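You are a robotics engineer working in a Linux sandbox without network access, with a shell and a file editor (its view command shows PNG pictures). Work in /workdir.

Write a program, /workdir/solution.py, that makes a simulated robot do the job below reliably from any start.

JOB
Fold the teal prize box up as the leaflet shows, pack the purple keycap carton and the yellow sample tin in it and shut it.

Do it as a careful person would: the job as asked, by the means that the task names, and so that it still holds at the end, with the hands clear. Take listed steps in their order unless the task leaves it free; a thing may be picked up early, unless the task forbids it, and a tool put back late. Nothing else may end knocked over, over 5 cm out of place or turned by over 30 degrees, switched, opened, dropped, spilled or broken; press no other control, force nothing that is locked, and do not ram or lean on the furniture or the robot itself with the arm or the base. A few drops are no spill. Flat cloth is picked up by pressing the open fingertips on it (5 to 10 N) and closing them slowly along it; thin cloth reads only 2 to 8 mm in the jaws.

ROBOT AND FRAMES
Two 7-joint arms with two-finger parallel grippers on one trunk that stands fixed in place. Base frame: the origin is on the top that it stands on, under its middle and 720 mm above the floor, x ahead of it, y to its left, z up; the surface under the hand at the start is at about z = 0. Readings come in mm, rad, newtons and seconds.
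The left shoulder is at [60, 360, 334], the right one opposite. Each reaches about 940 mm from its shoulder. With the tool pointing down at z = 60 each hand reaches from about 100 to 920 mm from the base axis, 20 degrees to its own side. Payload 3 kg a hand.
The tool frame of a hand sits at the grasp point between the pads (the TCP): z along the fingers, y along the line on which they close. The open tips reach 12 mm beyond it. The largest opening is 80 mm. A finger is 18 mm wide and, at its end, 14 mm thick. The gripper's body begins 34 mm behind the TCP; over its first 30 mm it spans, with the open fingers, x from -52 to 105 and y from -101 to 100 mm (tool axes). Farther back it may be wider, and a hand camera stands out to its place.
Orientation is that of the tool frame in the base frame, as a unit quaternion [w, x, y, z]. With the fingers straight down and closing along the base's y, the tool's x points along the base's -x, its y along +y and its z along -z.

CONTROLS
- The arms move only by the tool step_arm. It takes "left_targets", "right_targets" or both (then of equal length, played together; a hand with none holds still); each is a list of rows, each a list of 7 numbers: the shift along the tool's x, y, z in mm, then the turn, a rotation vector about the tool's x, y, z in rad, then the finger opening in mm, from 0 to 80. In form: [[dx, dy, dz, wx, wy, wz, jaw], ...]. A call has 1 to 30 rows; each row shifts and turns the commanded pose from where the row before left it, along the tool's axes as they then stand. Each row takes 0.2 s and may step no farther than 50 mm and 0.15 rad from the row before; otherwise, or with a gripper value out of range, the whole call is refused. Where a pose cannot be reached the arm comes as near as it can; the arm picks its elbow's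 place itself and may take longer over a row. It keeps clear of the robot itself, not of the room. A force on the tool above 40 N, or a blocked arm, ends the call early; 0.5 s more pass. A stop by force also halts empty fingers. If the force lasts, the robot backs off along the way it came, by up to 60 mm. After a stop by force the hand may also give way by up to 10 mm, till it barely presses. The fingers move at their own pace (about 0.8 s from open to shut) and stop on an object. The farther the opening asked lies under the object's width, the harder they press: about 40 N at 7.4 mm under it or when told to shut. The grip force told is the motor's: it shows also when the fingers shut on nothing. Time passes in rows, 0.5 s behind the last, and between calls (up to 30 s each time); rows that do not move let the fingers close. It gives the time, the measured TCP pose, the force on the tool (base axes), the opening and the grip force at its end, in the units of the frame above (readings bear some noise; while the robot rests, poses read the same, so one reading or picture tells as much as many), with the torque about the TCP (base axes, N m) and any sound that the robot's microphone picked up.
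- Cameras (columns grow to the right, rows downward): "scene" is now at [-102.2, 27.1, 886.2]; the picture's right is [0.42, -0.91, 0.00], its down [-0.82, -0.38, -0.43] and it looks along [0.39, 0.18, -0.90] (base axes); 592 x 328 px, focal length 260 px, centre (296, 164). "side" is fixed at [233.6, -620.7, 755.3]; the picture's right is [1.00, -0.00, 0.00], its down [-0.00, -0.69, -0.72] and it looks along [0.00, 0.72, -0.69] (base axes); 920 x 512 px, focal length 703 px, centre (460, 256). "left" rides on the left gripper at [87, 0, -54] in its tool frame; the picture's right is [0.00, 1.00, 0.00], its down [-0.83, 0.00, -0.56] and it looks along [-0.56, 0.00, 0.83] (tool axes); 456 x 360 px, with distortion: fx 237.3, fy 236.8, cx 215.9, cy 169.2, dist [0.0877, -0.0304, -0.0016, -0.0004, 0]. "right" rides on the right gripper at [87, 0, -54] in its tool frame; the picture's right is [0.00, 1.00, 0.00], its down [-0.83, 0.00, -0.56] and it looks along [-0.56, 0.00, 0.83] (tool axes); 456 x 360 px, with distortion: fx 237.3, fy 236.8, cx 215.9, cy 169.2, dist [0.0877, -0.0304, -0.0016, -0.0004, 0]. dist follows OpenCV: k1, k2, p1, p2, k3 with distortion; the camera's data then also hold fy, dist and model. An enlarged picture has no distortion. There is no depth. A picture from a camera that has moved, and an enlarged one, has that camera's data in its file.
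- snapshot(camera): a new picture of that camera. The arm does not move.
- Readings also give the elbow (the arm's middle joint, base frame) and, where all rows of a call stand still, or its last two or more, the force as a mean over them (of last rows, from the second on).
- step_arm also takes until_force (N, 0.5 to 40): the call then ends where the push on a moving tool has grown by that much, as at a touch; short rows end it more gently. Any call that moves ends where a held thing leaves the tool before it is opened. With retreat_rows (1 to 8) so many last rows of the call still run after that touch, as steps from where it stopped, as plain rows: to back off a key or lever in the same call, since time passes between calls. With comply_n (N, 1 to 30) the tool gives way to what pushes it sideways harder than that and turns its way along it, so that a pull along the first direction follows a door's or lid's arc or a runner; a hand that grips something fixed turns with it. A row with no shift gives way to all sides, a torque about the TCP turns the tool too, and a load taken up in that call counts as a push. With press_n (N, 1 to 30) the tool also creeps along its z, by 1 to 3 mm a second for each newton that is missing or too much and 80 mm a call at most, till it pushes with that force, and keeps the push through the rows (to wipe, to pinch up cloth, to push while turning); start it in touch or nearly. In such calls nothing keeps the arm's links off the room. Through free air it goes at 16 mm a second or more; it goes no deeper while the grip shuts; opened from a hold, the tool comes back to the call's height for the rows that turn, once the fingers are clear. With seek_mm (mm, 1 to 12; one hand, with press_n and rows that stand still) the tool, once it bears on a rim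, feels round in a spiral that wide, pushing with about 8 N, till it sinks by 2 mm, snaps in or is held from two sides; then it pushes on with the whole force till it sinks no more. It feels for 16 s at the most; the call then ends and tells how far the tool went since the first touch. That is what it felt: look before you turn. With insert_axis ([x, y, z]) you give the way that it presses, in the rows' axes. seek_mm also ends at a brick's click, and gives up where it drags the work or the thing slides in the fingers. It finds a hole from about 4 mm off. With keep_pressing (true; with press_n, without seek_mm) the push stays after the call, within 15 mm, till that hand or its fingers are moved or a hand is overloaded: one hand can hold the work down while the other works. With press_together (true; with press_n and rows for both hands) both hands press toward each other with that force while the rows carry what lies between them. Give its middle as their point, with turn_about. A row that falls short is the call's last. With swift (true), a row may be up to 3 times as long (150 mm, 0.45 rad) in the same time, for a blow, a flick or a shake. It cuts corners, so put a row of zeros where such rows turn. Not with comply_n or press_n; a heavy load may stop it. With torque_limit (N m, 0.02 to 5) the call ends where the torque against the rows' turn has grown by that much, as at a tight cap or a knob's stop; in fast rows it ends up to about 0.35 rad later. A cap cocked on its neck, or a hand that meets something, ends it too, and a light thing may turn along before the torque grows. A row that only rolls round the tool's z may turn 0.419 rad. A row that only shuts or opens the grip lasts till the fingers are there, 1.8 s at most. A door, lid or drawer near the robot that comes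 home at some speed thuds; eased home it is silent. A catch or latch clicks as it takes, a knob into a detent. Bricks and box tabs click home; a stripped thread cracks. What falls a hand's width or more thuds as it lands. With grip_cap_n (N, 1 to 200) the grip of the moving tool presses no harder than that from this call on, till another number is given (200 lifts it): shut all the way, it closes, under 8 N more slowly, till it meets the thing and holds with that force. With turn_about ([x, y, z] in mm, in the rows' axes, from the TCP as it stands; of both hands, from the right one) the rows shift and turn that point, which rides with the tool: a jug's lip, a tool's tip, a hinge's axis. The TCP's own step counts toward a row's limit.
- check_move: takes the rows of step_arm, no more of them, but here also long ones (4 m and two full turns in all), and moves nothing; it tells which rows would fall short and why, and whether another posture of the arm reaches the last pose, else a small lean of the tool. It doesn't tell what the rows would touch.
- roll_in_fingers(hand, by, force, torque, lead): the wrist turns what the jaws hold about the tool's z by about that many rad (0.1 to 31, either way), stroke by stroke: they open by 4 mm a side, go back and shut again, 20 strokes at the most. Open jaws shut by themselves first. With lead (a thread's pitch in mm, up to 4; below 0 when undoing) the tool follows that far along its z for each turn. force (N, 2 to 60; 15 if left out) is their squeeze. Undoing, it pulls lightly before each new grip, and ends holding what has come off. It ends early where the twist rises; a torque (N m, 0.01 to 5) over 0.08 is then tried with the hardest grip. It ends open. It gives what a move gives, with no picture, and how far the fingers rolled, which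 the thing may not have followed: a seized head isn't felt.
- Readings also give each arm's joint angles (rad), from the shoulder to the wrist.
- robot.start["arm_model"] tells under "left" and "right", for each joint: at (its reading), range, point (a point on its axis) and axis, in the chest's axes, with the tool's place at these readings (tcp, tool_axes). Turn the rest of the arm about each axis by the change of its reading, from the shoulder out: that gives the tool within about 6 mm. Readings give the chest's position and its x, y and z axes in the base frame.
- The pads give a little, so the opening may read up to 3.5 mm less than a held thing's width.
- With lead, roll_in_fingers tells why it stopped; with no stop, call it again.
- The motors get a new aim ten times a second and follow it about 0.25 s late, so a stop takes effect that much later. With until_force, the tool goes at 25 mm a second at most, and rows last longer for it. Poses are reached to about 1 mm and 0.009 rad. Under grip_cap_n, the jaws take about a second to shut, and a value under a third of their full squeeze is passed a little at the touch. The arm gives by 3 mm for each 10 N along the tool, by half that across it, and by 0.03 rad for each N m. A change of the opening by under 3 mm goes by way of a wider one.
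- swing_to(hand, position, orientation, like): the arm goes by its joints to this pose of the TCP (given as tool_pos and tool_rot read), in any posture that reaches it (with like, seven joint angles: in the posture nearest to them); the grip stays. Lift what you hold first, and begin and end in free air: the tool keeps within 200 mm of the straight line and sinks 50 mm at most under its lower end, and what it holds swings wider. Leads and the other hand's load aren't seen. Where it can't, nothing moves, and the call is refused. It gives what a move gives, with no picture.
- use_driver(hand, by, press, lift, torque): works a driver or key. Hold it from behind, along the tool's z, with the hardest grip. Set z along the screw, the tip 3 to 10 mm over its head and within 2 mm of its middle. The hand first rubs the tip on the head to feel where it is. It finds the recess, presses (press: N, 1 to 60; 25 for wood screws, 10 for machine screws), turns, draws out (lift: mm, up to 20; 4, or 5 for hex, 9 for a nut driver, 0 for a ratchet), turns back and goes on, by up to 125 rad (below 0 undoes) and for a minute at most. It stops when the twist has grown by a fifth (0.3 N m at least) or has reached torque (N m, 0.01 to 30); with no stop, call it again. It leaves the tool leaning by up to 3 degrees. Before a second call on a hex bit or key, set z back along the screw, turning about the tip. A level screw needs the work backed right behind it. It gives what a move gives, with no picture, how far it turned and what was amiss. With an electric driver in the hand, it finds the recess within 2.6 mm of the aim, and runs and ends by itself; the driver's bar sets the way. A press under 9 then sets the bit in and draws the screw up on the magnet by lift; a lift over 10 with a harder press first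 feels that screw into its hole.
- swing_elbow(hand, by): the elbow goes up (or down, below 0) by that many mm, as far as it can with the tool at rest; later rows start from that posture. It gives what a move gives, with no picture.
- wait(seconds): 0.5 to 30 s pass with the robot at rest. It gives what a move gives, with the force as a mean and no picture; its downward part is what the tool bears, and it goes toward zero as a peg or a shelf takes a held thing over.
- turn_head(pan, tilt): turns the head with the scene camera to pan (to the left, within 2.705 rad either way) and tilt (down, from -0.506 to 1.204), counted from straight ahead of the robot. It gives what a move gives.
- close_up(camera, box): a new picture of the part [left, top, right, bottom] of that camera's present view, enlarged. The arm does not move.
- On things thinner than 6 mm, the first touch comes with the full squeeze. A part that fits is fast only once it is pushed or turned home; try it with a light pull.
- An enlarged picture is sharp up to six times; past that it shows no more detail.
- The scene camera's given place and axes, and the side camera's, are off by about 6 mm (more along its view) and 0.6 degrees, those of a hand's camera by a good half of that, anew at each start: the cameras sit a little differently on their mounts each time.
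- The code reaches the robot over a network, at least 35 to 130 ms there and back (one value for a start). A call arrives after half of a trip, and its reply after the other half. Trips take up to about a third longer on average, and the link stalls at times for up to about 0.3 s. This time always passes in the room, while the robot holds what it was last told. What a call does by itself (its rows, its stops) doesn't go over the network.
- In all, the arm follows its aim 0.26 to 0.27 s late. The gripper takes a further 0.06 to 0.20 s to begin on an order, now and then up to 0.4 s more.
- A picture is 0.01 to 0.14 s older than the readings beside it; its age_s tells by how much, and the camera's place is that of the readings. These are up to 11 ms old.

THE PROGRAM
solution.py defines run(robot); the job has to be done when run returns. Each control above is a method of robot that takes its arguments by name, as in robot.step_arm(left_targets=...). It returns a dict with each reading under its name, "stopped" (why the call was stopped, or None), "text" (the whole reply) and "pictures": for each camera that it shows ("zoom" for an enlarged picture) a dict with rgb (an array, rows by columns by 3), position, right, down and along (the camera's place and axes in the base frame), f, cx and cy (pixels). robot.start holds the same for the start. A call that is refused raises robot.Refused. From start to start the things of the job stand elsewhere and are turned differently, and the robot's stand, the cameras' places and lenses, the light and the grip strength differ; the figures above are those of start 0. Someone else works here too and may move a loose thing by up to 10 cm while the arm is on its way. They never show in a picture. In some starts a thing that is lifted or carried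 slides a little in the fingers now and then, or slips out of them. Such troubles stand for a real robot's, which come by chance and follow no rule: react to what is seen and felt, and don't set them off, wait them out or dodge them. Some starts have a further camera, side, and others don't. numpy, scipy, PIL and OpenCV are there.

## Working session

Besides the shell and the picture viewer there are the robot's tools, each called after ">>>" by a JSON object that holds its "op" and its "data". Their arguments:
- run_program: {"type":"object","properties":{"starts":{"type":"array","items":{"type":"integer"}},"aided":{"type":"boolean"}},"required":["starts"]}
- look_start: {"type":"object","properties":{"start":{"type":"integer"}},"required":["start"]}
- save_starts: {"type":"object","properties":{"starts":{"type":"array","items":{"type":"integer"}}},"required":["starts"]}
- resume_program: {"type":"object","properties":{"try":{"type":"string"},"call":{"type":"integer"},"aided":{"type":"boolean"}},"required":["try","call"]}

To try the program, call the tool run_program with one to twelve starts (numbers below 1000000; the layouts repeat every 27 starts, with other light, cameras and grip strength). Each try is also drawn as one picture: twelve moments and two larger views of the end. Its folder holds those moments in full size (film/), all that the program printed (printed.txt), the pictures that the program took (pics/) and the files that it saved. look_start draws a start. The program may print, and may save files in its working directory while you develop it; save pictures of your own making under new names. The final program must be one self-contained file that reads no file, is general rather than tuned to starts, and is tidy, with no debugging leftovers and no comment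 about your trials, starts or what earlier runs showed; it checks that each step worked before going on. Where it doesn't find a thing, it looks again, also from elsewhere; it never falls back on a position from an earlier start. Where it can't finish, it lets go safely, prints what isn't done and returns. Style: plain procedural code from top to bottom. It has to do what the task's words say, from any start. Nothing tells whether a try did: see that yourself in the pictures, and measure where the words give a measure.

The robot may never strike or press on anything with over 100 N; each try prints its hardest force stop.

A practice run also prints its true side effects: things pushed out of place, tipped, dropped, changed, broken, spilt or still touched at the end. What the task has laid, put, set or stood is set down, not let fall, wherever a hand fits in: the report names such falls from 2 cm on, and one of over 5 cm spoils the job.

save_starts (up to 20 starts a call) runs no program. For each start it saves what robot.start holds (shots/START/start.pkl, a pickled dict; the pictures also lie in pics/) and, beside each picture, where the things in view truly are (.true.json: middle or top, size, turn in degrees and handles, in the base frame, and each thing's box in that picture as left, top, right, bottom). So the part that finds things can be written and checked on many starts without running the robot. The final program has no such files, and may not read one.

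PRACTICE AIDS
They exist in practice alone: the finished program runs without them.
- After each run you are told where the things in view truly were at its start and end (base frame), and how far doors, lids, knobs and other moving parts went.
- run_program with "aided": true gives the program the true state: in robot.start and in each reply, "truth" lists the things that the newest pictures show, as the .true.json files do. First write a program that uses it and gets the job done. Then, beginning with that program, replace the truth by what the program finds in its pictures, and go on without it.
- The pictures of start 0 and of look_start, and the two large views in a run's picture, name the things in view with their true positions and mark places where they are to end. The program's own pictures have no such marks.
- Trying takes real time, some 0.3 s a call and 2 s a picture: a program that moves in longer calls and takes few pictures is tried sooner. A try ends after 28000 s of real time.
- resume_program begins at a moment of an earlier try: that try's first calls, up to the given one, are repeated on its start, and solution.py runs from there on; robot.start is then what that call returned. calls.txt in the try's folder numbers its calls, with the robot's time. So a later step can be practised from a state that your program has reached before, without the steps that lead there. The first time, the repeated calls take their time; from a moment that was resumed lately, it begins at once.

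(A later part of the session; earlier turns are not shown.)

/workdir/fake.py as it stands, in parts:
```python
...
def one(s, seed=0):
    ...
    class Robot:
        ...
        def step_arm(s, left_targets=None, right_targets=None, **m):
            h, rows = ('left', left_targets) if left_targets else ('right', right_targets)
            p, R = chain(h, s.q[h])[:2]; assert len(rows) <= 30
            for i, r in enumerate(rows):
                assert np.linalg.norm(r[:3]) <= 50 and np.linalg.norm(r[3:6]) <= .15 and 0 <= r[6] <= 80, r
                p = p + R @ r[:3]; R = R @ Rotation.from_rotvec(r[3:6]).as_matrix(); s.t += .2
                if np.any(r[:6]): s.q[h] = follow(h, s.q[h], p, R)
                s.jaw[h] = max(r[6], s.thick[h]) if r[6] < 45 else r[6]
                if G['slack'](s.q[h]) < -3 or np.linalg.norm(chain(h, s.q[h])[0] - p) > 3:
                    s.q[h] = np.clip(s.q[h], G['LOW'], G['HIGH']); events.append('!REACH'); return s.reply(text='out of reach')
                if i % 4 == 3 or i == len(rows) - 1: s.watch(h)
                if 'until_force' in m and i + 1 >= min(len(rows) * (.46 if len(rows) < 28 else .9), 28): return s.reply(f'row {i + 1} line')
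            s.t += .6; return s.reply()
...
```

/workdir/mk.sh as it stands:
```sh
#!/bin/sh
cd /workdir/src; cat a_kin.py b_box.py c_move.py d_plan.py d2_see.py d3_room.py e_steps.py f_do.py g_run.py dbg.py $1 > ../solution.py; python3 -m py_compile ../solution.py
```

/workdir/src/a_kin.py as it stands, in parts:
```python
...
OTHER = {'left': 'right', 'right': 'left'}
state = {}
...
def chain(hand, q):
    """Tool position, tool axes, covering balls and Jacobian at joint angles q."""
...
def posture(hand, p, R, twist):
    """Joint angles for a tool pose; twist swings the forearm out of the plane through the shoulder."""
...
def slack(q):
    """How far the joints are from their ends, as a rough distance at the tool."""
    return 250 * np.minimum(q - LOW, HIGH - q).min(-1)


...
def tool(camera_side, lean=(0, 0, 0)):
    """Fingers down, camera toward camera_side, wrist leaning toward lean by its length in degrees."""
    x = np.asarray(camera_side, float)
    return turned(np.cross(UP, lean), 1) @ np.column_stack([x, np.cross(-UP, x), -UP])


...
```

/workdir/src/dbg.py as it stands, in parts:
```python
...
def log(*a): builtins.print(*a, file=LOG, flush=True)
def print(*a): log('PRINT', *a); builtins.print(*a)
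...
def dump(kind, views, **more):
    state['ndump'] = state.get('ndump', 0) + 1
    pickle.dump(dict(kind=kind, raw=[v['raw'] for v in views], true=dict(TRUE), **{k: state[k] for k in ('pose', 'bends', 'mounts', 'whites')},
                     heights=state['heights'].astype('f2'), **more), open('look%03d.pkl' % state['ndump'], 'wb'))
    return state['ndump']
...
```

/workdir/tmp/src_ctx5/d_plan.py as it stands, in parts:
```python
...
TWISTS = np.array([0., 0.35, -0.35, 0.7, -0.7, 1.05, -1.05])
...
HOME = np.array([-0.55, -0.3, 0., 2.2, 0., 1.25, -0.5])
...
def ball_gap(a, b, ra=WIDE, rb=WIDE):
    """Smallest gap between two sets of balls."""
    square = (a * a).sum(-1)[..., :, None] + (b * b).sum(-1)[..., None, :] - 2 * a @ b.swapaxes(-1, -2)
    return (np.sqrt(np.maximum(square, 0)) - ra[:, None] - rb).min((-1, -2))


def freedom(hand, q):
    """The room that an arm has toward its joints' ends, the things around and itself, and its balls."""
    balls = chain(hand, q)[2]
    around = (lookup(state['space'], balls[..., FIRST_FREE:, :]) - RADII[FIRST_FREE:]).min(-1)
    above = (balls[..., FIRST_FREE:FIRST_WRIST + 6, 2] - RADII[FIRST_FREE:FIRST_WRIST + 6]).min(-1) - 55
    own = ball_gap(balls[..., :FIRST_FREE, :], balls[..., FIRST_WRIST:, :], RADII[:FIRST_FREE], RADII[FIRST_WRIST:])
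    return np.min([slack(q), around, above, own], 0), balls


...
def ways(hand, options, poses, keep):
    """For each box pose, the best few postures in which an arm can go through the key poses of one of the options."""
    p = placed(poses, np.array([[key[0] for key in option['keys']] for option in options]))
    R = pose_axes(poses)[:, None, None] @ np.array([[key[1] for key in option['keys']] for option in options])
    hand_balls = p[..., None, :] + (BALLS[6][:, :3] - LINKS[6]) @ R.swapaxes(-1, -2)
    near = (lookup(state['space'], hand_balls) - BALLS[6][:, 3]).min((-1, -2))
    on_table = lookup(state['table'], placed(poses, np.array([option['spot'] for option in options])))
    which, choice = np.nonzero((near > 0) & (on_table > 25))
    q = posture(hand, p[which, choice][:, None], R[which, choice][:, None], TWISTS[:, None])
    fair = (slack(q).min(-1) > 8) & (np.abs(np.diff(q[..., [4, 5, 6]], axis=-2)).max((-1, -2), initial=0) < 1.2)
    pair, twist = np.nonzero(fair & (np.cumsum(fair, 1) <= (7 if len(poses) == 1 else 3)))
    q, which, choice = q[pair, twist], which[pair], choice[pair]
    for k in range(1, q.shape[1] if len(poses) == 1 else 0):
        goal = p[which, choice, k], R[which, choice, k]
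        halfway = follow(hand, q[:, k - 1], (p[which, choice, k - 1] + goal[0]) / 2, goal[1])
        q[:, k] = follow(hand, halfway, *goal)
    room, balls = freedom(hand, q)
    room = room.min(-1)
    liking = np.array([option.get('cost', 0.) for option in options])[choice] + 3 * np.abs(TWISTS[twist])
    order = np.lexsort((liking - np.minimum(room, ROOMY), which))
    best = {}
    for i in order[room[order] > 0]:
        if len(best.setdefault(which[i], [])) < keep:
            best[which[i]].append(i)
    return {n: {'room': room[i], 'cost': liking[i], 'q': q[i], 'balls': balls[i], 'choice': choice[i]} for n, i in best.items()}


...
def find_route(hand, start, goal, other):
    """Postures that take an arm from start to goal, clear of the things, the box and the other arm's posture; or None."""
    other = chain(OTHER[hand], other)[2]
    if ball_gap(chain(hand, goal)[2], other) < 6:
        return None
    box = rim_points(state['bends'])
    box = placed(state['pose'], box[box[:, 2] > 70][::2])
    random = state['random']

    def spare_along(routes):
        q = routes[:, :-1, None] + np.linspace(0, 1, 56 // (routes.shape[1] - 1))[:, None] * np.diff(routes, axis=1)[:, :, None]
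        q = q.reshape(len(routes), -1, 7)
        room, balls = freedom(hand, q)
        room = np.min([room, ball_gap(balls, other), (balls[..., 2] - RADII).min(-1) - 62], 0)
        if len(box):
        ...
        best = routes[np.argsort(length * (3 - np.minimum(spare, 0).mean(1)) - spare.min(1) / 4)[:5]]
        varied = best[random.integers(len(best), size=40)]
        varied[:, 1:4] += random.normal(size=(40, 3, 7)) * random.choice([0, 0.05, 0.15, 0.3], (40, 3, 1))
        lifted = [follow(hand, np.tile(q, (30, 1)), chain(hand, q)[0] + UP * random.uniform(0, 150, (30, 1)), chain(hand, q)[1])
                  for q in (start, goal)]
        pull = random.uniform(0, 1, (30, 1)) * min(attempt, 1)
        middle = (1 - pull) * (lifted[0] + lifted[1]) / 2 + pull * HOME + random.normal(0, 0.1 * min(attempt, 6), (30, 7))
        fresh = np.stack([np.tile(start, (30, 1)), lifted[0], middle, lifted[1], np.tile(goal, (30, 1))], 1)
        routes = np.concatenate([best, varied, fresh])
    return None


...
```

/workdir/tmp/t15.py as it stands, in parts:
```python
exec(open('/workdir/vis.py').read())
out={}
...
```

```bash
cd /workdir && sed -i "s/events.append('!REACH'); return/events.append('!REACH'); G['log']('REACH', h, s.q[h].round(2).tolist(), np.linalg.svd(chain(h, s.q[h])[3])[1][-1]); return/" fake.py && export OMP_NUM_THREADS=1 OPENBLAS_NUM_THREADS=1; python3 fake.py 23 >/dev/null; grep REACH tmp/fake/log23.txt
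```

```text
REACH right [0.18, 0.14, 0.49, 2.84, -0.97, 0.11, -0.44] 0.03677443142539497
REACH left [-0.95, -0.17, 1.39, 2.94, 0.85, 0.71, -3.02] 0.03746212554360979
REACH left [-1.24, 0.01, 1.49, 2.91, -0.03, 0.23, -0.77] 0.002646329002219928
REACH left [-1.26, -0.0, 1.52, 2.91, 0.01, 0.23, -0.79] 0.0020104189777824417
```

```bash
cd /workdir && cat > tmp/t16.py <<'E'
exec(open('/workdir/vis.py').read())
np.set_printoptions(precision=3)
def m(q):
    J=chain('right',np.array(q))[3]; return np.linalg.svd(J)[1][...,-1],np.sqrt(np.linalg.det(J@J.swapaxes(-1,-2)))
for q in ([0.18,0.14,0.49,2.84,-0.97,0.11,-0.44],[-0.95,-0.17,1.39,2.94,0.85,0.71,-3.02],[-1.24,0.01,1.49,2.91,-0.03,0.23,-0.77],HOME): print(m(q))
for r in (270,300,350,400,500,600,700):
  for z in (15,105):
    R=tool(U); q=posture('right',np.array([60+r*.7,-360+r*.71,z]),R,TWISTS[[0,1,3,5]]); s,d=m(q); print(r,z,q[0],q[2],s,d)
E
python3 tmp/t16.py
```

```text
(array(0.037), np.float64(0.007644180459368085))
(array(0.037), np.float64(0.007292155477058886))
(array(0.003), np.float64(0.0006963690075332977))
(array(0.209), np.float64(0.08633175649503436))
270 15 [ 0.792  0.282  0.     3.035  0.    -0.176 -2.349] [ 1.041  0.332 -0.465  2.96  -0.903 -0.187 -1.649] [0.137 0.101 0.054 0.024] [0.007 0.007 0.006 0.003]
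270 105 [ 0.792 -0.255  0.     3.129  0.     0.267 -2.349] [ 1.683 -0.482 -1.254  3.042 -1.086  0.521 -1.649] [0.117 0.096 0.069 0.175] [0.007 0.008 0.009 0.027]
300 15 [ 0.792  0.293  0.     2.956  0.    -0.108 -2.349] [ 0.782  0.318 -0.209  2.88  -0.911 -0.082 -1.649] [0.155 0.089 0.045 0.038] [0.009 0.008 0.007 0.008]
300 105 [ 0.792 -0.17   0.     3.038  0.     0.274 -2.349] [-1.271  0.453  1.759  2.954 -1.047  0.519 -1.649] [0.139 0.077 0.067 0.175] [0.008 0.009 0.011 0.027]
350 15 [ 0.792  0.329  0.     2.817  0.    -0.005 -2.349] [ 0.408  0.36   0.173  2.741 -0.924  0.076 -1.649] [0.169 0.093 0.061 0.175] [0.013 0.013 0.013 0.027]
350 105 [ 0.792 -0.048  0.     2.885  0.     0.304 -2.349] [-0.972  0.465  1.532  2.804 -1.013  0.556 -1.649] [0.173 0.035 0.07  0.175] [0.012 0.007 0.015 0.027]
400 15 [ 0.792  0.38  -0.     2.671  0.     0.091 -2.349] [ 0.176  0.451  0.424  2.593 -0.942  0.224 -1.649] [0.195 0.116 0.092 0.175] [0.021 0.021 0.024 0.027]
400 105 [ 0.792  0.061 -0.     2.73   0.     0.35  -2.349] [-0.736  0.528  1.355  2.65  -1.004  0.623 -1.649] [0.204 0.043 0.09  0.175] [0.02  0.012 0.024 0.027]
500 15 [ 0.792  0.512 -0.     2.354  0.     0.275 -2.349] [-0.038  0.71   0.711  2.271 -1.018  0.523 -1.649] [0.224 0.183 0.172 0.175] [0.046 0.047 0.056 0.027]
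500 105 [ 0.792  0.267 -0.     2.404  0.     0.47  -2.349] [-0.451  0.751  1.192  2.319 -1.05   0.82  -1.649] [0.225 0.133 0.161 0.175] [0.044 0.042 0.058 0.027]
600 15 [ 0.792  0.682  0.     1.991 -0.     0.469 -2.349] [-0.148  1.113  0.991  1.894 -1.234  0.919 -1.649] [0.193 0.19  0.189 0.175] [0.077 0.08  0.101 0.027]
600 105 [ 0.792  0.481  0.     2.038 -0.     0.622 -2.349] [-0.311  1.136  1.264  1.942 -1.244  1.151 -1.649] [0.197 0.181 0.192 0.175] [0.076 0.077 0.105 0.027]
700 15 [ 0.792  0.909  0.     1.535 -0.     0.698 -2.349] [9. 9. 9. 9. 9. 9. 9.] [0.143 0.142 0.175 0.175] [0.097 0.101 0.027 0.027]
700 105 [ 0.792  0.733  0.     1.588 -0.     0.82  -2.349] [9. 9. 9. 9. 9. 9. 9.] [0.149 0.145 0.175 0.175] [0.099 0.102 0.027 0.027]
```

```bash
cd /workdir && python3 - <<'E'
s=open('src/d_plan.py').read()
s=s.replace('''def freedom(hand, q):
    """The room that an arm has toward its joints' ends, the things around and itself, and its balls."""
    balls = chain(hand, q)[2]
''','''def freedom(hand, q, by_joints=False):
    """The room that an arm has toward its joints' ends, singular postures, the things around and itself, and its balls."""
    balls, jacobian = chain(hand, q)[2:]
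    room = slack(q)
    if not by_joints:
        strain = np.trace(np.linalg.inv(jacobian @ jacobian.swapaxes(-1, -2) + 1e-6 * np.eye(6)), axis1=-1, axis2=-2)
        room = np.minimum(room, 350 * (strain ** -0.5 - 0.025))
''')
s=s.replace("return np.min([slack(q), around, above, own], 0), balls","return np.min([room, around, above, own], 0), balls")
s=s.replace('''        room, balls = freedom(hand, q)
        room = np.min([room, ball_gap(balls, other), (balls''','''        room, balls = freedom(hand, q, by_joints=True)
        room = np.min([room, ball_gap(balls, other), (balls''')
open('src/d_plan.py','w').write(s)
E
./mk.sh; cat > fk.sh <<'E'
#!/bin/sh
export OMP_NUM_THREADS=1 OPENBLAS_NUM_THREADS=1
echo "$@" | tr ' ' '\n' | xargs -P2 -n1 python3 /workdir/fake.py 2>&1
E
chmod +x fk.sh; timeout 570 ./fk.sh 0 1 2 3 4 5 6 7 8 9 11 12 > tmp/fk.txt; cut -c1-600 tmp/fk.txt
```

```text
1 sim 768 calls 404 cpu 98: ~179 RS12 ~274 LS21 RBE16 ~70 RFE22 LFE15 ~121 LBE21 ~179 FW19 BW21 ~268 RLW21 LLW18 ~<sliding the box: the arms have no free way> ~293 LF21 <Not finished, since no hand can get at the purple keycap carton. Not done: purple keycap c>
0 sim 1220 calls 649 cpu 128: ~184 ~131 LS19 ~392 ~<sliding the box: the arms have no free way> ~71 ~385 ~133 ~81 RS11 ~111 RBE16 RFE16 ~603 LFE21 LBE20 ~473 ~252 FW20 ~79 BW15 ~345 ~37 LF18 RLW16 ~<sliding the box: the arms have no free way> ~<sliding the box: the arms have no free way> ~267 ~161 LLW15 ~242 PKC21 (0, 0) ~268 YST22 (0, 0) ~304 ~35 ~103 ~<sliding the box: the arms have no free way> ~<sliding the box: the arms have no free way> ~<sliding the box: the arms have no free way> ~<sliding the box: the arms have no free way> ~<sliding the box: the arms have no free way> ~<sliding the b
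2 sim 873 calls 464 cpu 48: LS21 ~549 RS21 RBE18 RFE20 LFE19 ~199 LBE21 FW13 ~119 BW22 ~318 LLW20 LF16 ~84 RLW21 PKC22 (0, 0) YST22 (0, 0) ~150 L21 OK
3 sim 913 calls 487 cpu 76: ~112 ~121 LS22 ~480 RS21 RFE19 LFE18 RBE13 !arms-11 ~252 LBE21 FW19 ~147 BW22 ~537 RLW21 LF21 ~163 LLW21 ~<sliding the box: the arms have no free way> ~<sliding the box: the arms have no free way> ~<sliding the box: the arms have no free way> ~<sliding the box: the arms have no free way> ~<sliding the box: the arms have no free way> ~<sliding the box: the arms have no free way> ~225 PKC22 (0, 0) YST22 (0, 0) L18 OK
4 sim 955 calls 498 cpu 113: ~176 ~173 LS11 ~147 RS15 RFE14 !arms-9 LBE11 RBE11 ~73 LFE22 ~99 FW18 BW22 ~507 LF21 LLW20 ~204 RLW13 ~116 PKC21 (10, 0) YST18 (-10, 0) <yellow sample tin: the arms have no free way> YST20 (-10, 0) <yellow sample tin: the arms have no free way> YST10 (-10, 0) <yellow sample tin: the arms have no free way> ~208 YST18 (-10, 0) <yellow sample tin: the arms have no free way> ~45 ~51 YST27 (-10, 0) <yellow sample tin: the arms have no free way> <Not finished, since a step would not work. Not done: yellow sample tin, lid.>
5 sim 1092 calls 577 cpu 118: ~173 ~197 ~163 LS9 !arms-11 ~174 RS21 LBE14 ~130 LFE20 RFE14 ~100 RBE20 FW10 <front wall: the arms have no free way> FW11 <front wall: the arms have no free way> FW11 <front wall: the arms have no free way> ~65 FW17 ~66 BW22 ~340 RLW20 ~265 LF21 LLW14 ~56 PKC22 (20, 0) ~63 YST22 (0, 22) ~180 L16 OK
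6 sim 138 calls 79 cpu 90: ~194 ~80 LS17 ~440 ~<sliding the box: the arms have no free way> ~<sliding the box: the arms have no free way> ~<sliding the box: the arms have no free way> ~<sliding the box: the arms have no free way> ~<sliding the box: the arms have no free way> ~<sliding the box: the arms have no free way> ~<sliding the box: the arms have no free way> ~<sliding the box: the arms have no free way> ~<sliding the box: the arms have no free way> ~<sliding the box: the arms have no free way> ~<sliding the box: the arms have no free way> ~<sliding the box: the arms have no free way> ~<
7 sim 910 calls 476 cpu 114: LS7 ~176 RS16 LBE11 RBE12 ~84 LFE19 RFE15 ~235 FW18 ~247 BW20 ~217 ~120 LLW19 !arms-28 ~15 LF16 ~468 ~294 ~50 RLW12 ~<sliding the box: the arms have no free way> ~<sliding the box: the arms have no free way> ~<sliding the box: the arms have no free way> ~<sliding the box: the arms have no free way> ~<sliding the box: the arms have no free way> ~<sliding the box: the arms have no free way> ~<sliding the box: the arms have no free way> ~<sliding the box: the arms have no free way> ~<sliding the box: the arms have no free way> ~<sliding the box: the arms have no free 
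9 sim 79 calls 46 cpu 18: ~121 LS13 <left side: the arms have no free way> LS11 <Not finished, since the arms have no free way. Not done: left side, right side, left front> <The arms could not be put away, since the arms have no free way.>
8 sim 1207 calls 622 cpu 138: ~180 ~167 ~161 LS16 ~58 RS14 ~77 LFE16 !arms-4 RFE17 LBE12 <left back ear: the arms have no free way> LBE13 <left back ear: the arms have no free way> ~233 LBE19 ~502 RBE20 ~455 FW15 BW17 ~596 LF22 LLW10 ~290 RLW17 ~114 PKC20 (-10, 22) <purple keycap carton: the arms have no free way> PKC19 (-10, 22) <purple keycap carton: the arms have no free way> ~148 PKC15 (-10, 22) ~144 YST22 (0, 22) ~210 L18 OK
```

```bash
cd /workdir && python3 - <<'E'
s=open('src/d_plan.py').read()
s=s.replace('''    if ball_gap(chain(hand, goal)[2], other) < 6:
        return None
''','''    if ball_gap(chain(hand, goal)[2], other) < 6:
        return None
    case = hand, start, goal, other_q  #D
''').replace('''    other = chain(OTHER[hand], other)[2]
    if ball_gap(chain(hand, goal)''','''    other_q = other  #D
    other = chain(OTHER[hand], other)[2]
    if ball_gap(chain(hand, goal)''')
s=s.replace('''        routes = np.concatenate([best, varied, fresh])
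    return None''','''        routes = np.concatenate([best, varied, fresh])
    trace_route(case, spare)  #D
    return None''')
open('src/d_plan.py','w').write(s)
E
cat >> src/dbg.py <<'E'
def trace_route(case, spare):
    k = spare.min(1).argmax(); log('NOROUTE', case[0], [q.round(2).tolist() for q in case[1:]], 'spare %.0f at %d' % (spare[k].min(), spare[k].argmin()))
    pickle.dump((case, {k: state.get(k) for k in ('pose', 'bends', 'heights', 'table top', 'prizes', 'board')}), open('route%d.pkl' % (time.time() * 100 % 1e7), 'wb'))
E
./mk.sh; rm -f tmp/fake/*.pkl; timeout 300 ./fk.sh 9 6 4 3 | cut -c1-200; for s in 9 6 4 3; do echo $s; grep -h NOROUTE tmp/fake/log$s.txt | cut -c1-200 | awk '!a[$0]++' | head -5; done
```

```text
9 sim 79 calls 46 cpu 32: ~121 LS13 <left side: the arms have no free way> LS11 <Not finished, since the arms have no free way. Not done: left side, right side, left front> <The arms could not be put 
6 sim 138 calls 79 cpu 82: ~194 ~80 LS17 ~440 ~<sliding the box: the arms have no free way> ~<sliding the box: the arms have no free way> ~<sliding the box: the arms have no free way> ~<sliding the bo
4 sim 955 calls 498 cpu 134: ~176 ~173 LS11 ~147 RS15 RFE14 !arms-9 LBE11 RBE11 ~73 LFE22 ~99 FW18 BW22 ~507 LF21 LLW20 ~204 RLW13 ~116 PKC21 (10, 0) YST18 (-10, 0) <yellow sample tin: the arms have n
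3 sim 913 calls 487 cpu 87: ~112 ~121 LS22 ~480 RS21 RFE19 LFE18 RBE13 !arms-11 ~252 LBE21 FW19 ~147 BW22 ~537 RLW21 LF21 ~163 LLW21 ~<sliding the box: the arms have no free way> ~<sliding the box: th
9
NOROUTE left [[-0.55, -0.3, 0.0, 2.2, 0.0, 1.25, -0.5], [1.98, 0.49, -0.58, 2.18, -0.0, 0.56, 1.61], [0.54, 0.05, 0.0, 2.75, 0.0, 0.34, 0.39]] spare -42 at 31
NOROUTE left [[1.98, 0.5, -0.58, 2.16, 0.0, 0.57, 1.62], [-0.55, -0.3, 0.0, 2.2, 0.0, 1.25, -0.5], [0.44, -0.04, 0.13, 2.84, 0.02, 0.35, 0.39]] spare -15 at 16
NOROUTE left [[1.98, 0.5, -0.58, 2.16, 0.0, 0.57, 1.62], [-0.55, -0.3, 0.0, 2.2, 0.0, 1.25, -0.5], [0.44, -0.04, 0.13, 2.84, 0.02, 0.35, 0.39]] spare -42 at 24
NOROUTE left [[1.98, 0.5, -0.58, 2.16, 0.0, 0.57, 1.62], [-0.55, -0.3, 0.0, 2.2, 0.0, 1.25, -0.5], [0.44, -0.04, 0.13, 2.84, 0.02, 0.35, 0.39]] spare -56 at 13
NOROUTE left [[1.98, 0.5, -0.58, 2.16, 0.0, 0.57, 1.62], [-0.55, -0.3, 0.0, 2.2, 0.0, 1.25, -0.5], [0.44, -0.04, 0.13, 2.84, 0.02, 0.35, 0.39]] spare -81 at 16
6
4
NOROUTE right [[-0.55, -0.3, 0.0, 2.2, 0.0, 1.25, -0.5], [-0.2, -1.06, 1.87, 2.19, 1.09, 1.11, -1.19], [-0.55, -0.3, 0.0, 2.2, 0.0, 1.25, -0.5]] spare -48 at 38
NOROUTE right [[-0.55, -0.3, 0.0, 2.2, 0.0, 1.25, -0.5], [-0.2, -1.06, 1.87, 2.19, 1.09, 1.11, -1.19], [-0.55, -0.3, 0.0, 2.2, 0.0, 1.25, -0.5]] spare -53 at 38
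NOROUTE right [[-0.55, -0.3, 0.0, 2.2, 0.0, 1.25, -0.5], [-0.2, -1.06, 1.87, 2.19, 1.09, 1.11, -1.19], [-0.55, -0.3, 0.0, 2.2, 0.0, 1.25, -0.5]] spare -57 at 37
NOROUTE right [[-0.55, -0.3, 0.0, 2.2, 0.0, 1.25, -0.5], [-0.2, -1.06, 1.87, 2.19, 1.09, 1.11, -1.19], [-0.55, -0.3, 0.0, 2.2, 0.0, 1.25, -0.5]] spare -31 at 35
NOROUTE right [[-0.55, -0.3, 0.0, 2.2, 0.0, 1.25, -0.5], [-0.2, -1.06, 1.87, 2.19, 1.09, 1.11, -1.19], [-0.55, -0.3, 0.0, 2.2, 0.0, 1.25, -0.5]] spare -49 at 38
3
NOROUTE left [[-0.55, -0.3, 0.0, 2.2, 0.0, 1.25, -0.5], [0.47, 0.29, 0.0, 2.37, -0.0, 0.48, -1.45], [1.86, 0.43, -0.53, 2.24, -0.51, 0.67, -1.0]] spare -19 at 30
NOROUTE left [[0.37, -0.0, -0.01, 2.82, -0.0, 0.32, -1.57], [-0.55, -0.3, 0.0, 2.2, 0.0, 1.25, -0.5], [1.87, 0.43, -0.53, 2.24, -0.5, 0.67, -1.0]] spare -19 at 36
```

```bash
cd /workdir && ls && wc -l src/* && cat mk.sh fk.sh lg.sh l.sh
```

```text
__pycache__
arm.py
exp.py
fake.py
feas.py
feas1.py
fk.sh
geo.py
k2.py
kin.py
l.sh
last.sh
lg.sh
lib0.py
maps.py
mk.sh
mont.py
ov.py
pics
pr.py
pr2.py
prim.py
runs
shots
solution.py
src
start0
t.py
tmp
vis.py
  131 src/a_kin.py
   69 src/b_box.py
  114 src/c_move.py
  221 src/d2_see.py
  202 src/d3_room.py
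  215 src/d_plan.py
   57 src/dbg.py
  310 src/e_steps.py
  390 src/f_do.py
  161 src/g_run.py
   23 src/truth_room.py
   85 src/x_common.py
   29 src/x_exp.py
 2007 total
#!/bin/sh
cd /workdir/src; cat a_kin.py b_box.py c_move.py d_plan.py d2_see.py d3_room.py e_steps.py f_do.py g_run.py dbg.py $1 > ../solution.py; python3 -m py_compile ../solution.py
#!/bin/sh
export OMP_NUM_THREADS=1 OPENBLAS_NUM_THREADS=1
echo "$@" | tr ' ' '\n' | xargs -P2 -n1 python3 /workdir/fake.py 2>&1
#!/bin/sh
# $1 = filter level: 0 all, 1 no travel lines
cat $(./last.sh)/log.txt | sed 's/the force on the tool passed its limit.*/FORCE40/; s/ hand out of reach, approached as far as the arm can//; s/STOP.*changed by as.*/TOUCH/; s/array//g; s/  */ /g' | grep -v "swing dq 0.0" | if [ "$1" = 1 ]; then grep -Ev '^ t[0-9]+ . \[.*F \[ ?-?[01]\.[0-9]? +-?[01]\.[0-9]? +-?[01]\.[0-9]? ?\] j [0-9.]+ *(TOUCH)?$' ; else cat; fi | cut -c1-${2:-170}
#!/bin/sh
./lg.sh ${1:-1} ${2:-200} | sed -E 's/(FW|IW|WT|LBE|LFE|RBE|RFE|LS|RS)=(8[2-9]|9[0-2]) //g'
```

```bash
cd /workdir && cat src/a_kin.py src/b_box.py
```

```text
import re

import cv2
import numpy as np
from scipy import ndimage, sparse
from scipy.sparse import csgraph
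from scipy.spatial.transform import Rotation

# Lengths are in mm. Folding angles and leans are in degrees, all other angles in radians.

UP = np.array([0., 0., 1.])
HANDS = ('left', 'right')
OTHER = {'left': 'right', 'right': 'left'}
state = {}


class Trouble(Exception):
    """A step did not work."""


def turned(axis, degrees):
    return Rotation.from_rotvec(np.radians(degrees) * np.asarray(axis, float)).as_matrix()


def wrapped(angle):
    return (angle + np.pi) % (2 * np.pi) - np.pi


# ---------------------------------------------------------------- the arms

MIRROR = {'right': np.array([1., 1., 1.]), 'left': np.array([1., -1., 1.])}
SHOULDER = np.array([60., -360., 334.])
LOW = np.array([-2.862, -1.728, -2.862, 0.105, -2.862, -0.576, -3.648])
HIGH = np.array([2.862, 1.728, 2.862, 3.037, 2.862, 3.124, 2.077])
LINKS = np.array([[0, 0, 0], [0, 0, 0], [82.5, 0, 316], [-82.5, 0, 384], [0, 0, 0], [-88, 0, 107], [0, 0, 100.]])
BALLS = [np.array(link, float) for link in (
    [(0, -70, 0, 62), (0, -15, 0, 62)],
    [(0, 70, 0, 62), (0, 0, 105, 60), (0, 0, 170, 60)],
    [(0, 0, 230, 60), (40, 25, 280, 56), (82, 55, 316, 56)],
    [(0, -55, 0, 56), (-45, -20, 50, 58), (-82, 0, 105, 58)],
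    [(0, 0, -220, 57), (0, 35, -165, 48), (0, 70, -110, 40), (0, 82, -58, 40), (0, 80, 0, 50), (0, 30, 0, 50)],
    [(0, -8, 0, 48), (-45, 0, 0, 48), (-86, 0, -36, 47), (-88, 0, 20, 47)],
    [(0, 0, -38, 48), (0, 0, 5, 46), (0, -72, 38, 35), (0, -28, 38, 35), (0, 28, 38, 35), (0, 72, 38, 35),
     (86, 0, 40, 25), (55, 0, 12, 24), (-35, 0, 38, 23), (0, -20, 82, 20), (0, 20, 82, 20), (0, 0, 100, 14)])]
RADII = np.concatenate([link[:, 3] for link in BALLS])
FIRST_FREE, FIRST_WRIST, FIRST_HAND = 5, 15, 21
WIDE = RADII + 7 * (np.arange(len(RADII)) <= FIRST_HAND)
TIP = 12.2
PAD = np.array([8.6, 14.5])
BODY = np.array([[[-24, -101, -100], [24, 101, -34]], [[-52, -20, -80], [-24, 20, -44]],
                 [[75, -24, -90], [105, 24, -45]], [[24, -20, -110], [75, 20, -70]]], float)


def spin(R, angle, about_z):
    c, s = np.cos(angle)[..., None], np.sin(angle)[..., None]
    x, y, z = R[..., 0], R[..., 1], R[..., 2]
    axes = [c * x + s * y, c * y - s * x, z] if about_z else [c * x - s * z, y, c * z + s * x]
    return np.stack(np.broadcast_arrays(*axes), -1)


def chain(hand, q):
    """Tool position, tool axes, covering balls and Jacobian at joint angles q."""
    m = MIRROR[hand]
    R = np.broadcast_to(np.eye(3), q.shape[:-1] + (3, 3))
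    p = np.broadcast_to(SHOULDER, q.shape[:-1] + (3,))
    pivots, axes, balls = [], [], []
    for i in range(7):
        pivots.append(p)
        axes.append(R[..., 1 if i % 2 else 2])
        R = spin(R, q[..., i], i % 2 == 0)
        balls.append(p[..., None, :] + BALLS[i][:, :3] @ R.swapaxes(-1, -2))
        p = p + R @ LINKS[i]
    axes = np.stack(axes, -2) * m
    lever = (p[..., None, :] - np.stack(pivots, -2)) * m / 1000
    jacobian = np.concatenate([np.cross(axes, lever), axes], -1).swapaxes(-1, -2) * m[1]
    return p * m, R * m * m[:, None], np.concatenate(balls, -2) * m, jacobian


def posture(hand, p, R, twist):
    """Joint angles for a tool pose; twist swings the forearm out of the plane through the shoulder."""
    m = MIRROR[hand]
    R = R * m * m[:, None]
    d = p * m - 207 * R[..., 2] - SHOULDER
    q7 = np.arctan2((d * R[..., 1]).sum(-1), -(d * R[..., 0]).sum(-1)) + twist
    q7 = wrapped(q7 + np.pi / 4) - np.pi / 4
    R6 = spin(R, -q7, True)
    w = np.einsum('...i,...ij->...j', d + 88 * R6[..., 0], R6)
    bend = ((w * w).sum(-1) - 326.59 ** 2 - 392.76 ** 2) / (2 * 326.59 * 392.76)
    q4 = 0.467 + np.arccos(np.clip(bend, -1, 1))
    wx = 82.5 * np.cos(q4) - 316 * np.sin(q4) - 82.5
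    wz = 82.5 * np.sin(q4) + 316 * np.cos(q4) + 384
    q5 = np.arcsin(np.clip(-w[..., 1] / wx, -1, 1))
    q6 = (np.arctan2(np.cos(q5) * wx, wz) - np.arctan2(w[..., 0], w[..., 2]) + 2) % (2 * np.pi) - 2
    R3 = spin(spin(spin(R6, -q6, False), -q5, True), -q4, False)
    both = [np.stack([np.arctan2(s * R3[..., 1, 2], s * R3[..., 0, 2]), s * np.arccos(np.clip(R3[..., 2, 2], -1, 1)),
                      np.arctan2(s * R3[..., 2, 1], -s * R3[..., 2, 0]), q4, q5, q6, q7], -1) for s in (1, -1)]
    wound = [np.abs(q[..., [0, 2]]).max(-1) for q in both]
    q = np.where((wound[0] <= wound[1])[..., None], *both)
    return np.where(((np.abs(bend) < 0.97) & (np.abs(q5) < 1.4))[..., None], q, 9.)


def slack(q):
    """How far the joints are from their ends, as a rough distance at the tool."""
    return 250 * np.minimum(q - LOW, HIGH - q).min(-1)


def follow(hand, q, p, R):
    """Joint angles that the arm takes when it steps from q to a nearby tool pose."""
    for _ in range(3):
        p0, R0, _, jacobian = chain(hand, q)
        E = R @ R0.swapaxes(-1, -2)
        turn = np.stack([E[..., 2, 1] - E[..., 1, 2], E[..., 0, 2] - E[..., 2, 0], E[..., 1, 0] - E[..., 0, 1]], -1) / 2
        error = np.concatenate([(p - p0) / 1000, turn], -1)[..., None]
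        back = jacobian.swapaxes(-1, -2)
        q = q + (back @ np.linalg.solve(jacobian @ back + 1e-4 * np.eye(6), error))[..., 0]
    return q


def tool(camera_side, lean=(0, 0, 0)):
    """Fingers down, camera toward camera_side, wrist leaning toward lean by its length in degrees."""
    x = np.asarray(camera_side, float)
    return turned(np.cross(UP, lean), 1) @ np.column_stack([x, np.cross(-UP, x), -UP])


def tip_at(point, R, jaw=0., toward=None):
    """Tool position that puts the fingertips' lowest part at point, with their middle or their leading edge."""
    corners = np.array([[x * PAD[0], y * (PAD[1] + jaw / 2), TIP] for x in (-1, 1) for y in (-1, 1)]) @ R.T
    offset = np.append(corners.mean(0)[:2], corners[:, 2].min())
    if toward is not None:
        offset = offset + toward * ((corners - offset) @ toward).max()
    return point - offset


# ---------------------------------------------------------------- the box
# Box axes: u across, v toward the lid, from the middle of the floor. A pose is x, y and the direction of u.

def whole(half):
    return half + [(-u, v) for u, v in half[::-1]]


def panel(parent, outward, crease, outline):
    outline = np.array([(u, v, 0.) for u, v in outline])
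    outward = np.array([*outward, 0.])
    rim = [np.linspace(a, b, int(np.linalg.norm(b - a) / 14) + 2)[:-1] for a, b in zip(outline, np.roll(outline, -1, 0))]
    along = np.cross(outward, UP)
    middle = ((outline @ along).max() + (outline @ along).min()) / 2
    return {'parent': parent, 'out': outward, 'axis': along, 'hinge': outward * crease + along * middle + 1.5 * UP,
            'reach': (outline @ outward).max() - crease, 'outline': outline + 1.5 * UP,
            'rim': np.concatenate(rim) + 1.5 * UP}


PANELS = {
    'floor': panel(None, (0, 1), 0, whole([(89.5, -76.5), (89.5, 76.5)])),
    'front wall': panel('floor', (0, -1), 76.5, whole([(89, -129.5), (89, -76.5)])),
    'wall top': panel('front wall', (0, -1), 129.5, whole([(86, -136.3), (86, -129.5)])),
    'inner wall': panel('wall top', (0, -1), 136.3, whole([(83, -185), (86, -136.3)])),
    'back wall': panel('floor', (0, 1), 76.5, whole([(89, 76.5), (89, 129.6)])),
    'lid': panel('back wall', (0, 1), 129.6, whole([(85, 129.6), (85, 272.7)])),
    'lid flap': panel('lid', (0, 1), 272.7, whole([(80, 272.7), (68, 316)]))}
for sign, word in ((1, 'right'), (-1, 'left')):
    PANELS[word + ' side'] = panel('floor', (sign, 0), 89.5, [
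        (sign * u, v) for u, v in ((89.5, -73), (142.5, -73), (142.5, 73), (89.5, 73))])
    PANELS[word + ' lid wing'] = panel('lid', (sign, 0), 85, [
        (sign * u, v) for u, v in ((85, 135), (100, 143), (117, 161), (128.5, 185), (128.5, 247), (85, 264))])
    for end, place in ((-1, ' front ear'), (1, ' back ear')):
        PANELS[word + place] = panel(word + ' side', (0, end), 73, [
            (sign * u, end * v) for u, v in ((92, 73), (139.5, 73), (139.5, 112), (130, 131.5), (92, 131.5))])


def panel_frames(bends):
    """For each panel, the turn and shift that take it from the flat sheet to its place under these folding angles."""
    frames = {'floor': (np.eye(3), np.zeros(3))}
    for name, part in PANELS.items():
        if part['parent']:
            R, t = frames[part['parent']]
            F = turned(part['axis'], bends.get(name, 0.))
            frames[name] = R @ F, t + R @ (part['hinge'] - F @ part['hinge'])
    return frames


def rim_points(bends, without=()):
    return np.concatenate([PANELS[name]['rim'] @ R.T + t for name, (R, t) in panel_frames(bends).items()
                           if name not in without])


def pose_axes(pose):
    pose = np.asarray(pose)
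    return spin(np.broadcast_to(np.eye(3), pose.shape[:-1] + (3, 3)), pose[..., 2], True)


def placed(pose, points):
    """Points in box axes, put into the base frame for one pose or for many."""
    pose = np.asarray(pose)
    moved = np.reshape(points, (-1, 3)) @ pose_axes(pose).swapaxes(-1, -2) + (pose * [1, 1, 0])[..., None, :]
    return moved.reshape(pose.shape[:-1] + np.shape(points))


def on_box(p, R):
    """A tool pose in box axes, put into the base frame."""
    return placed(state['pose'], p), pose_axes(state['pose']) @ R
```

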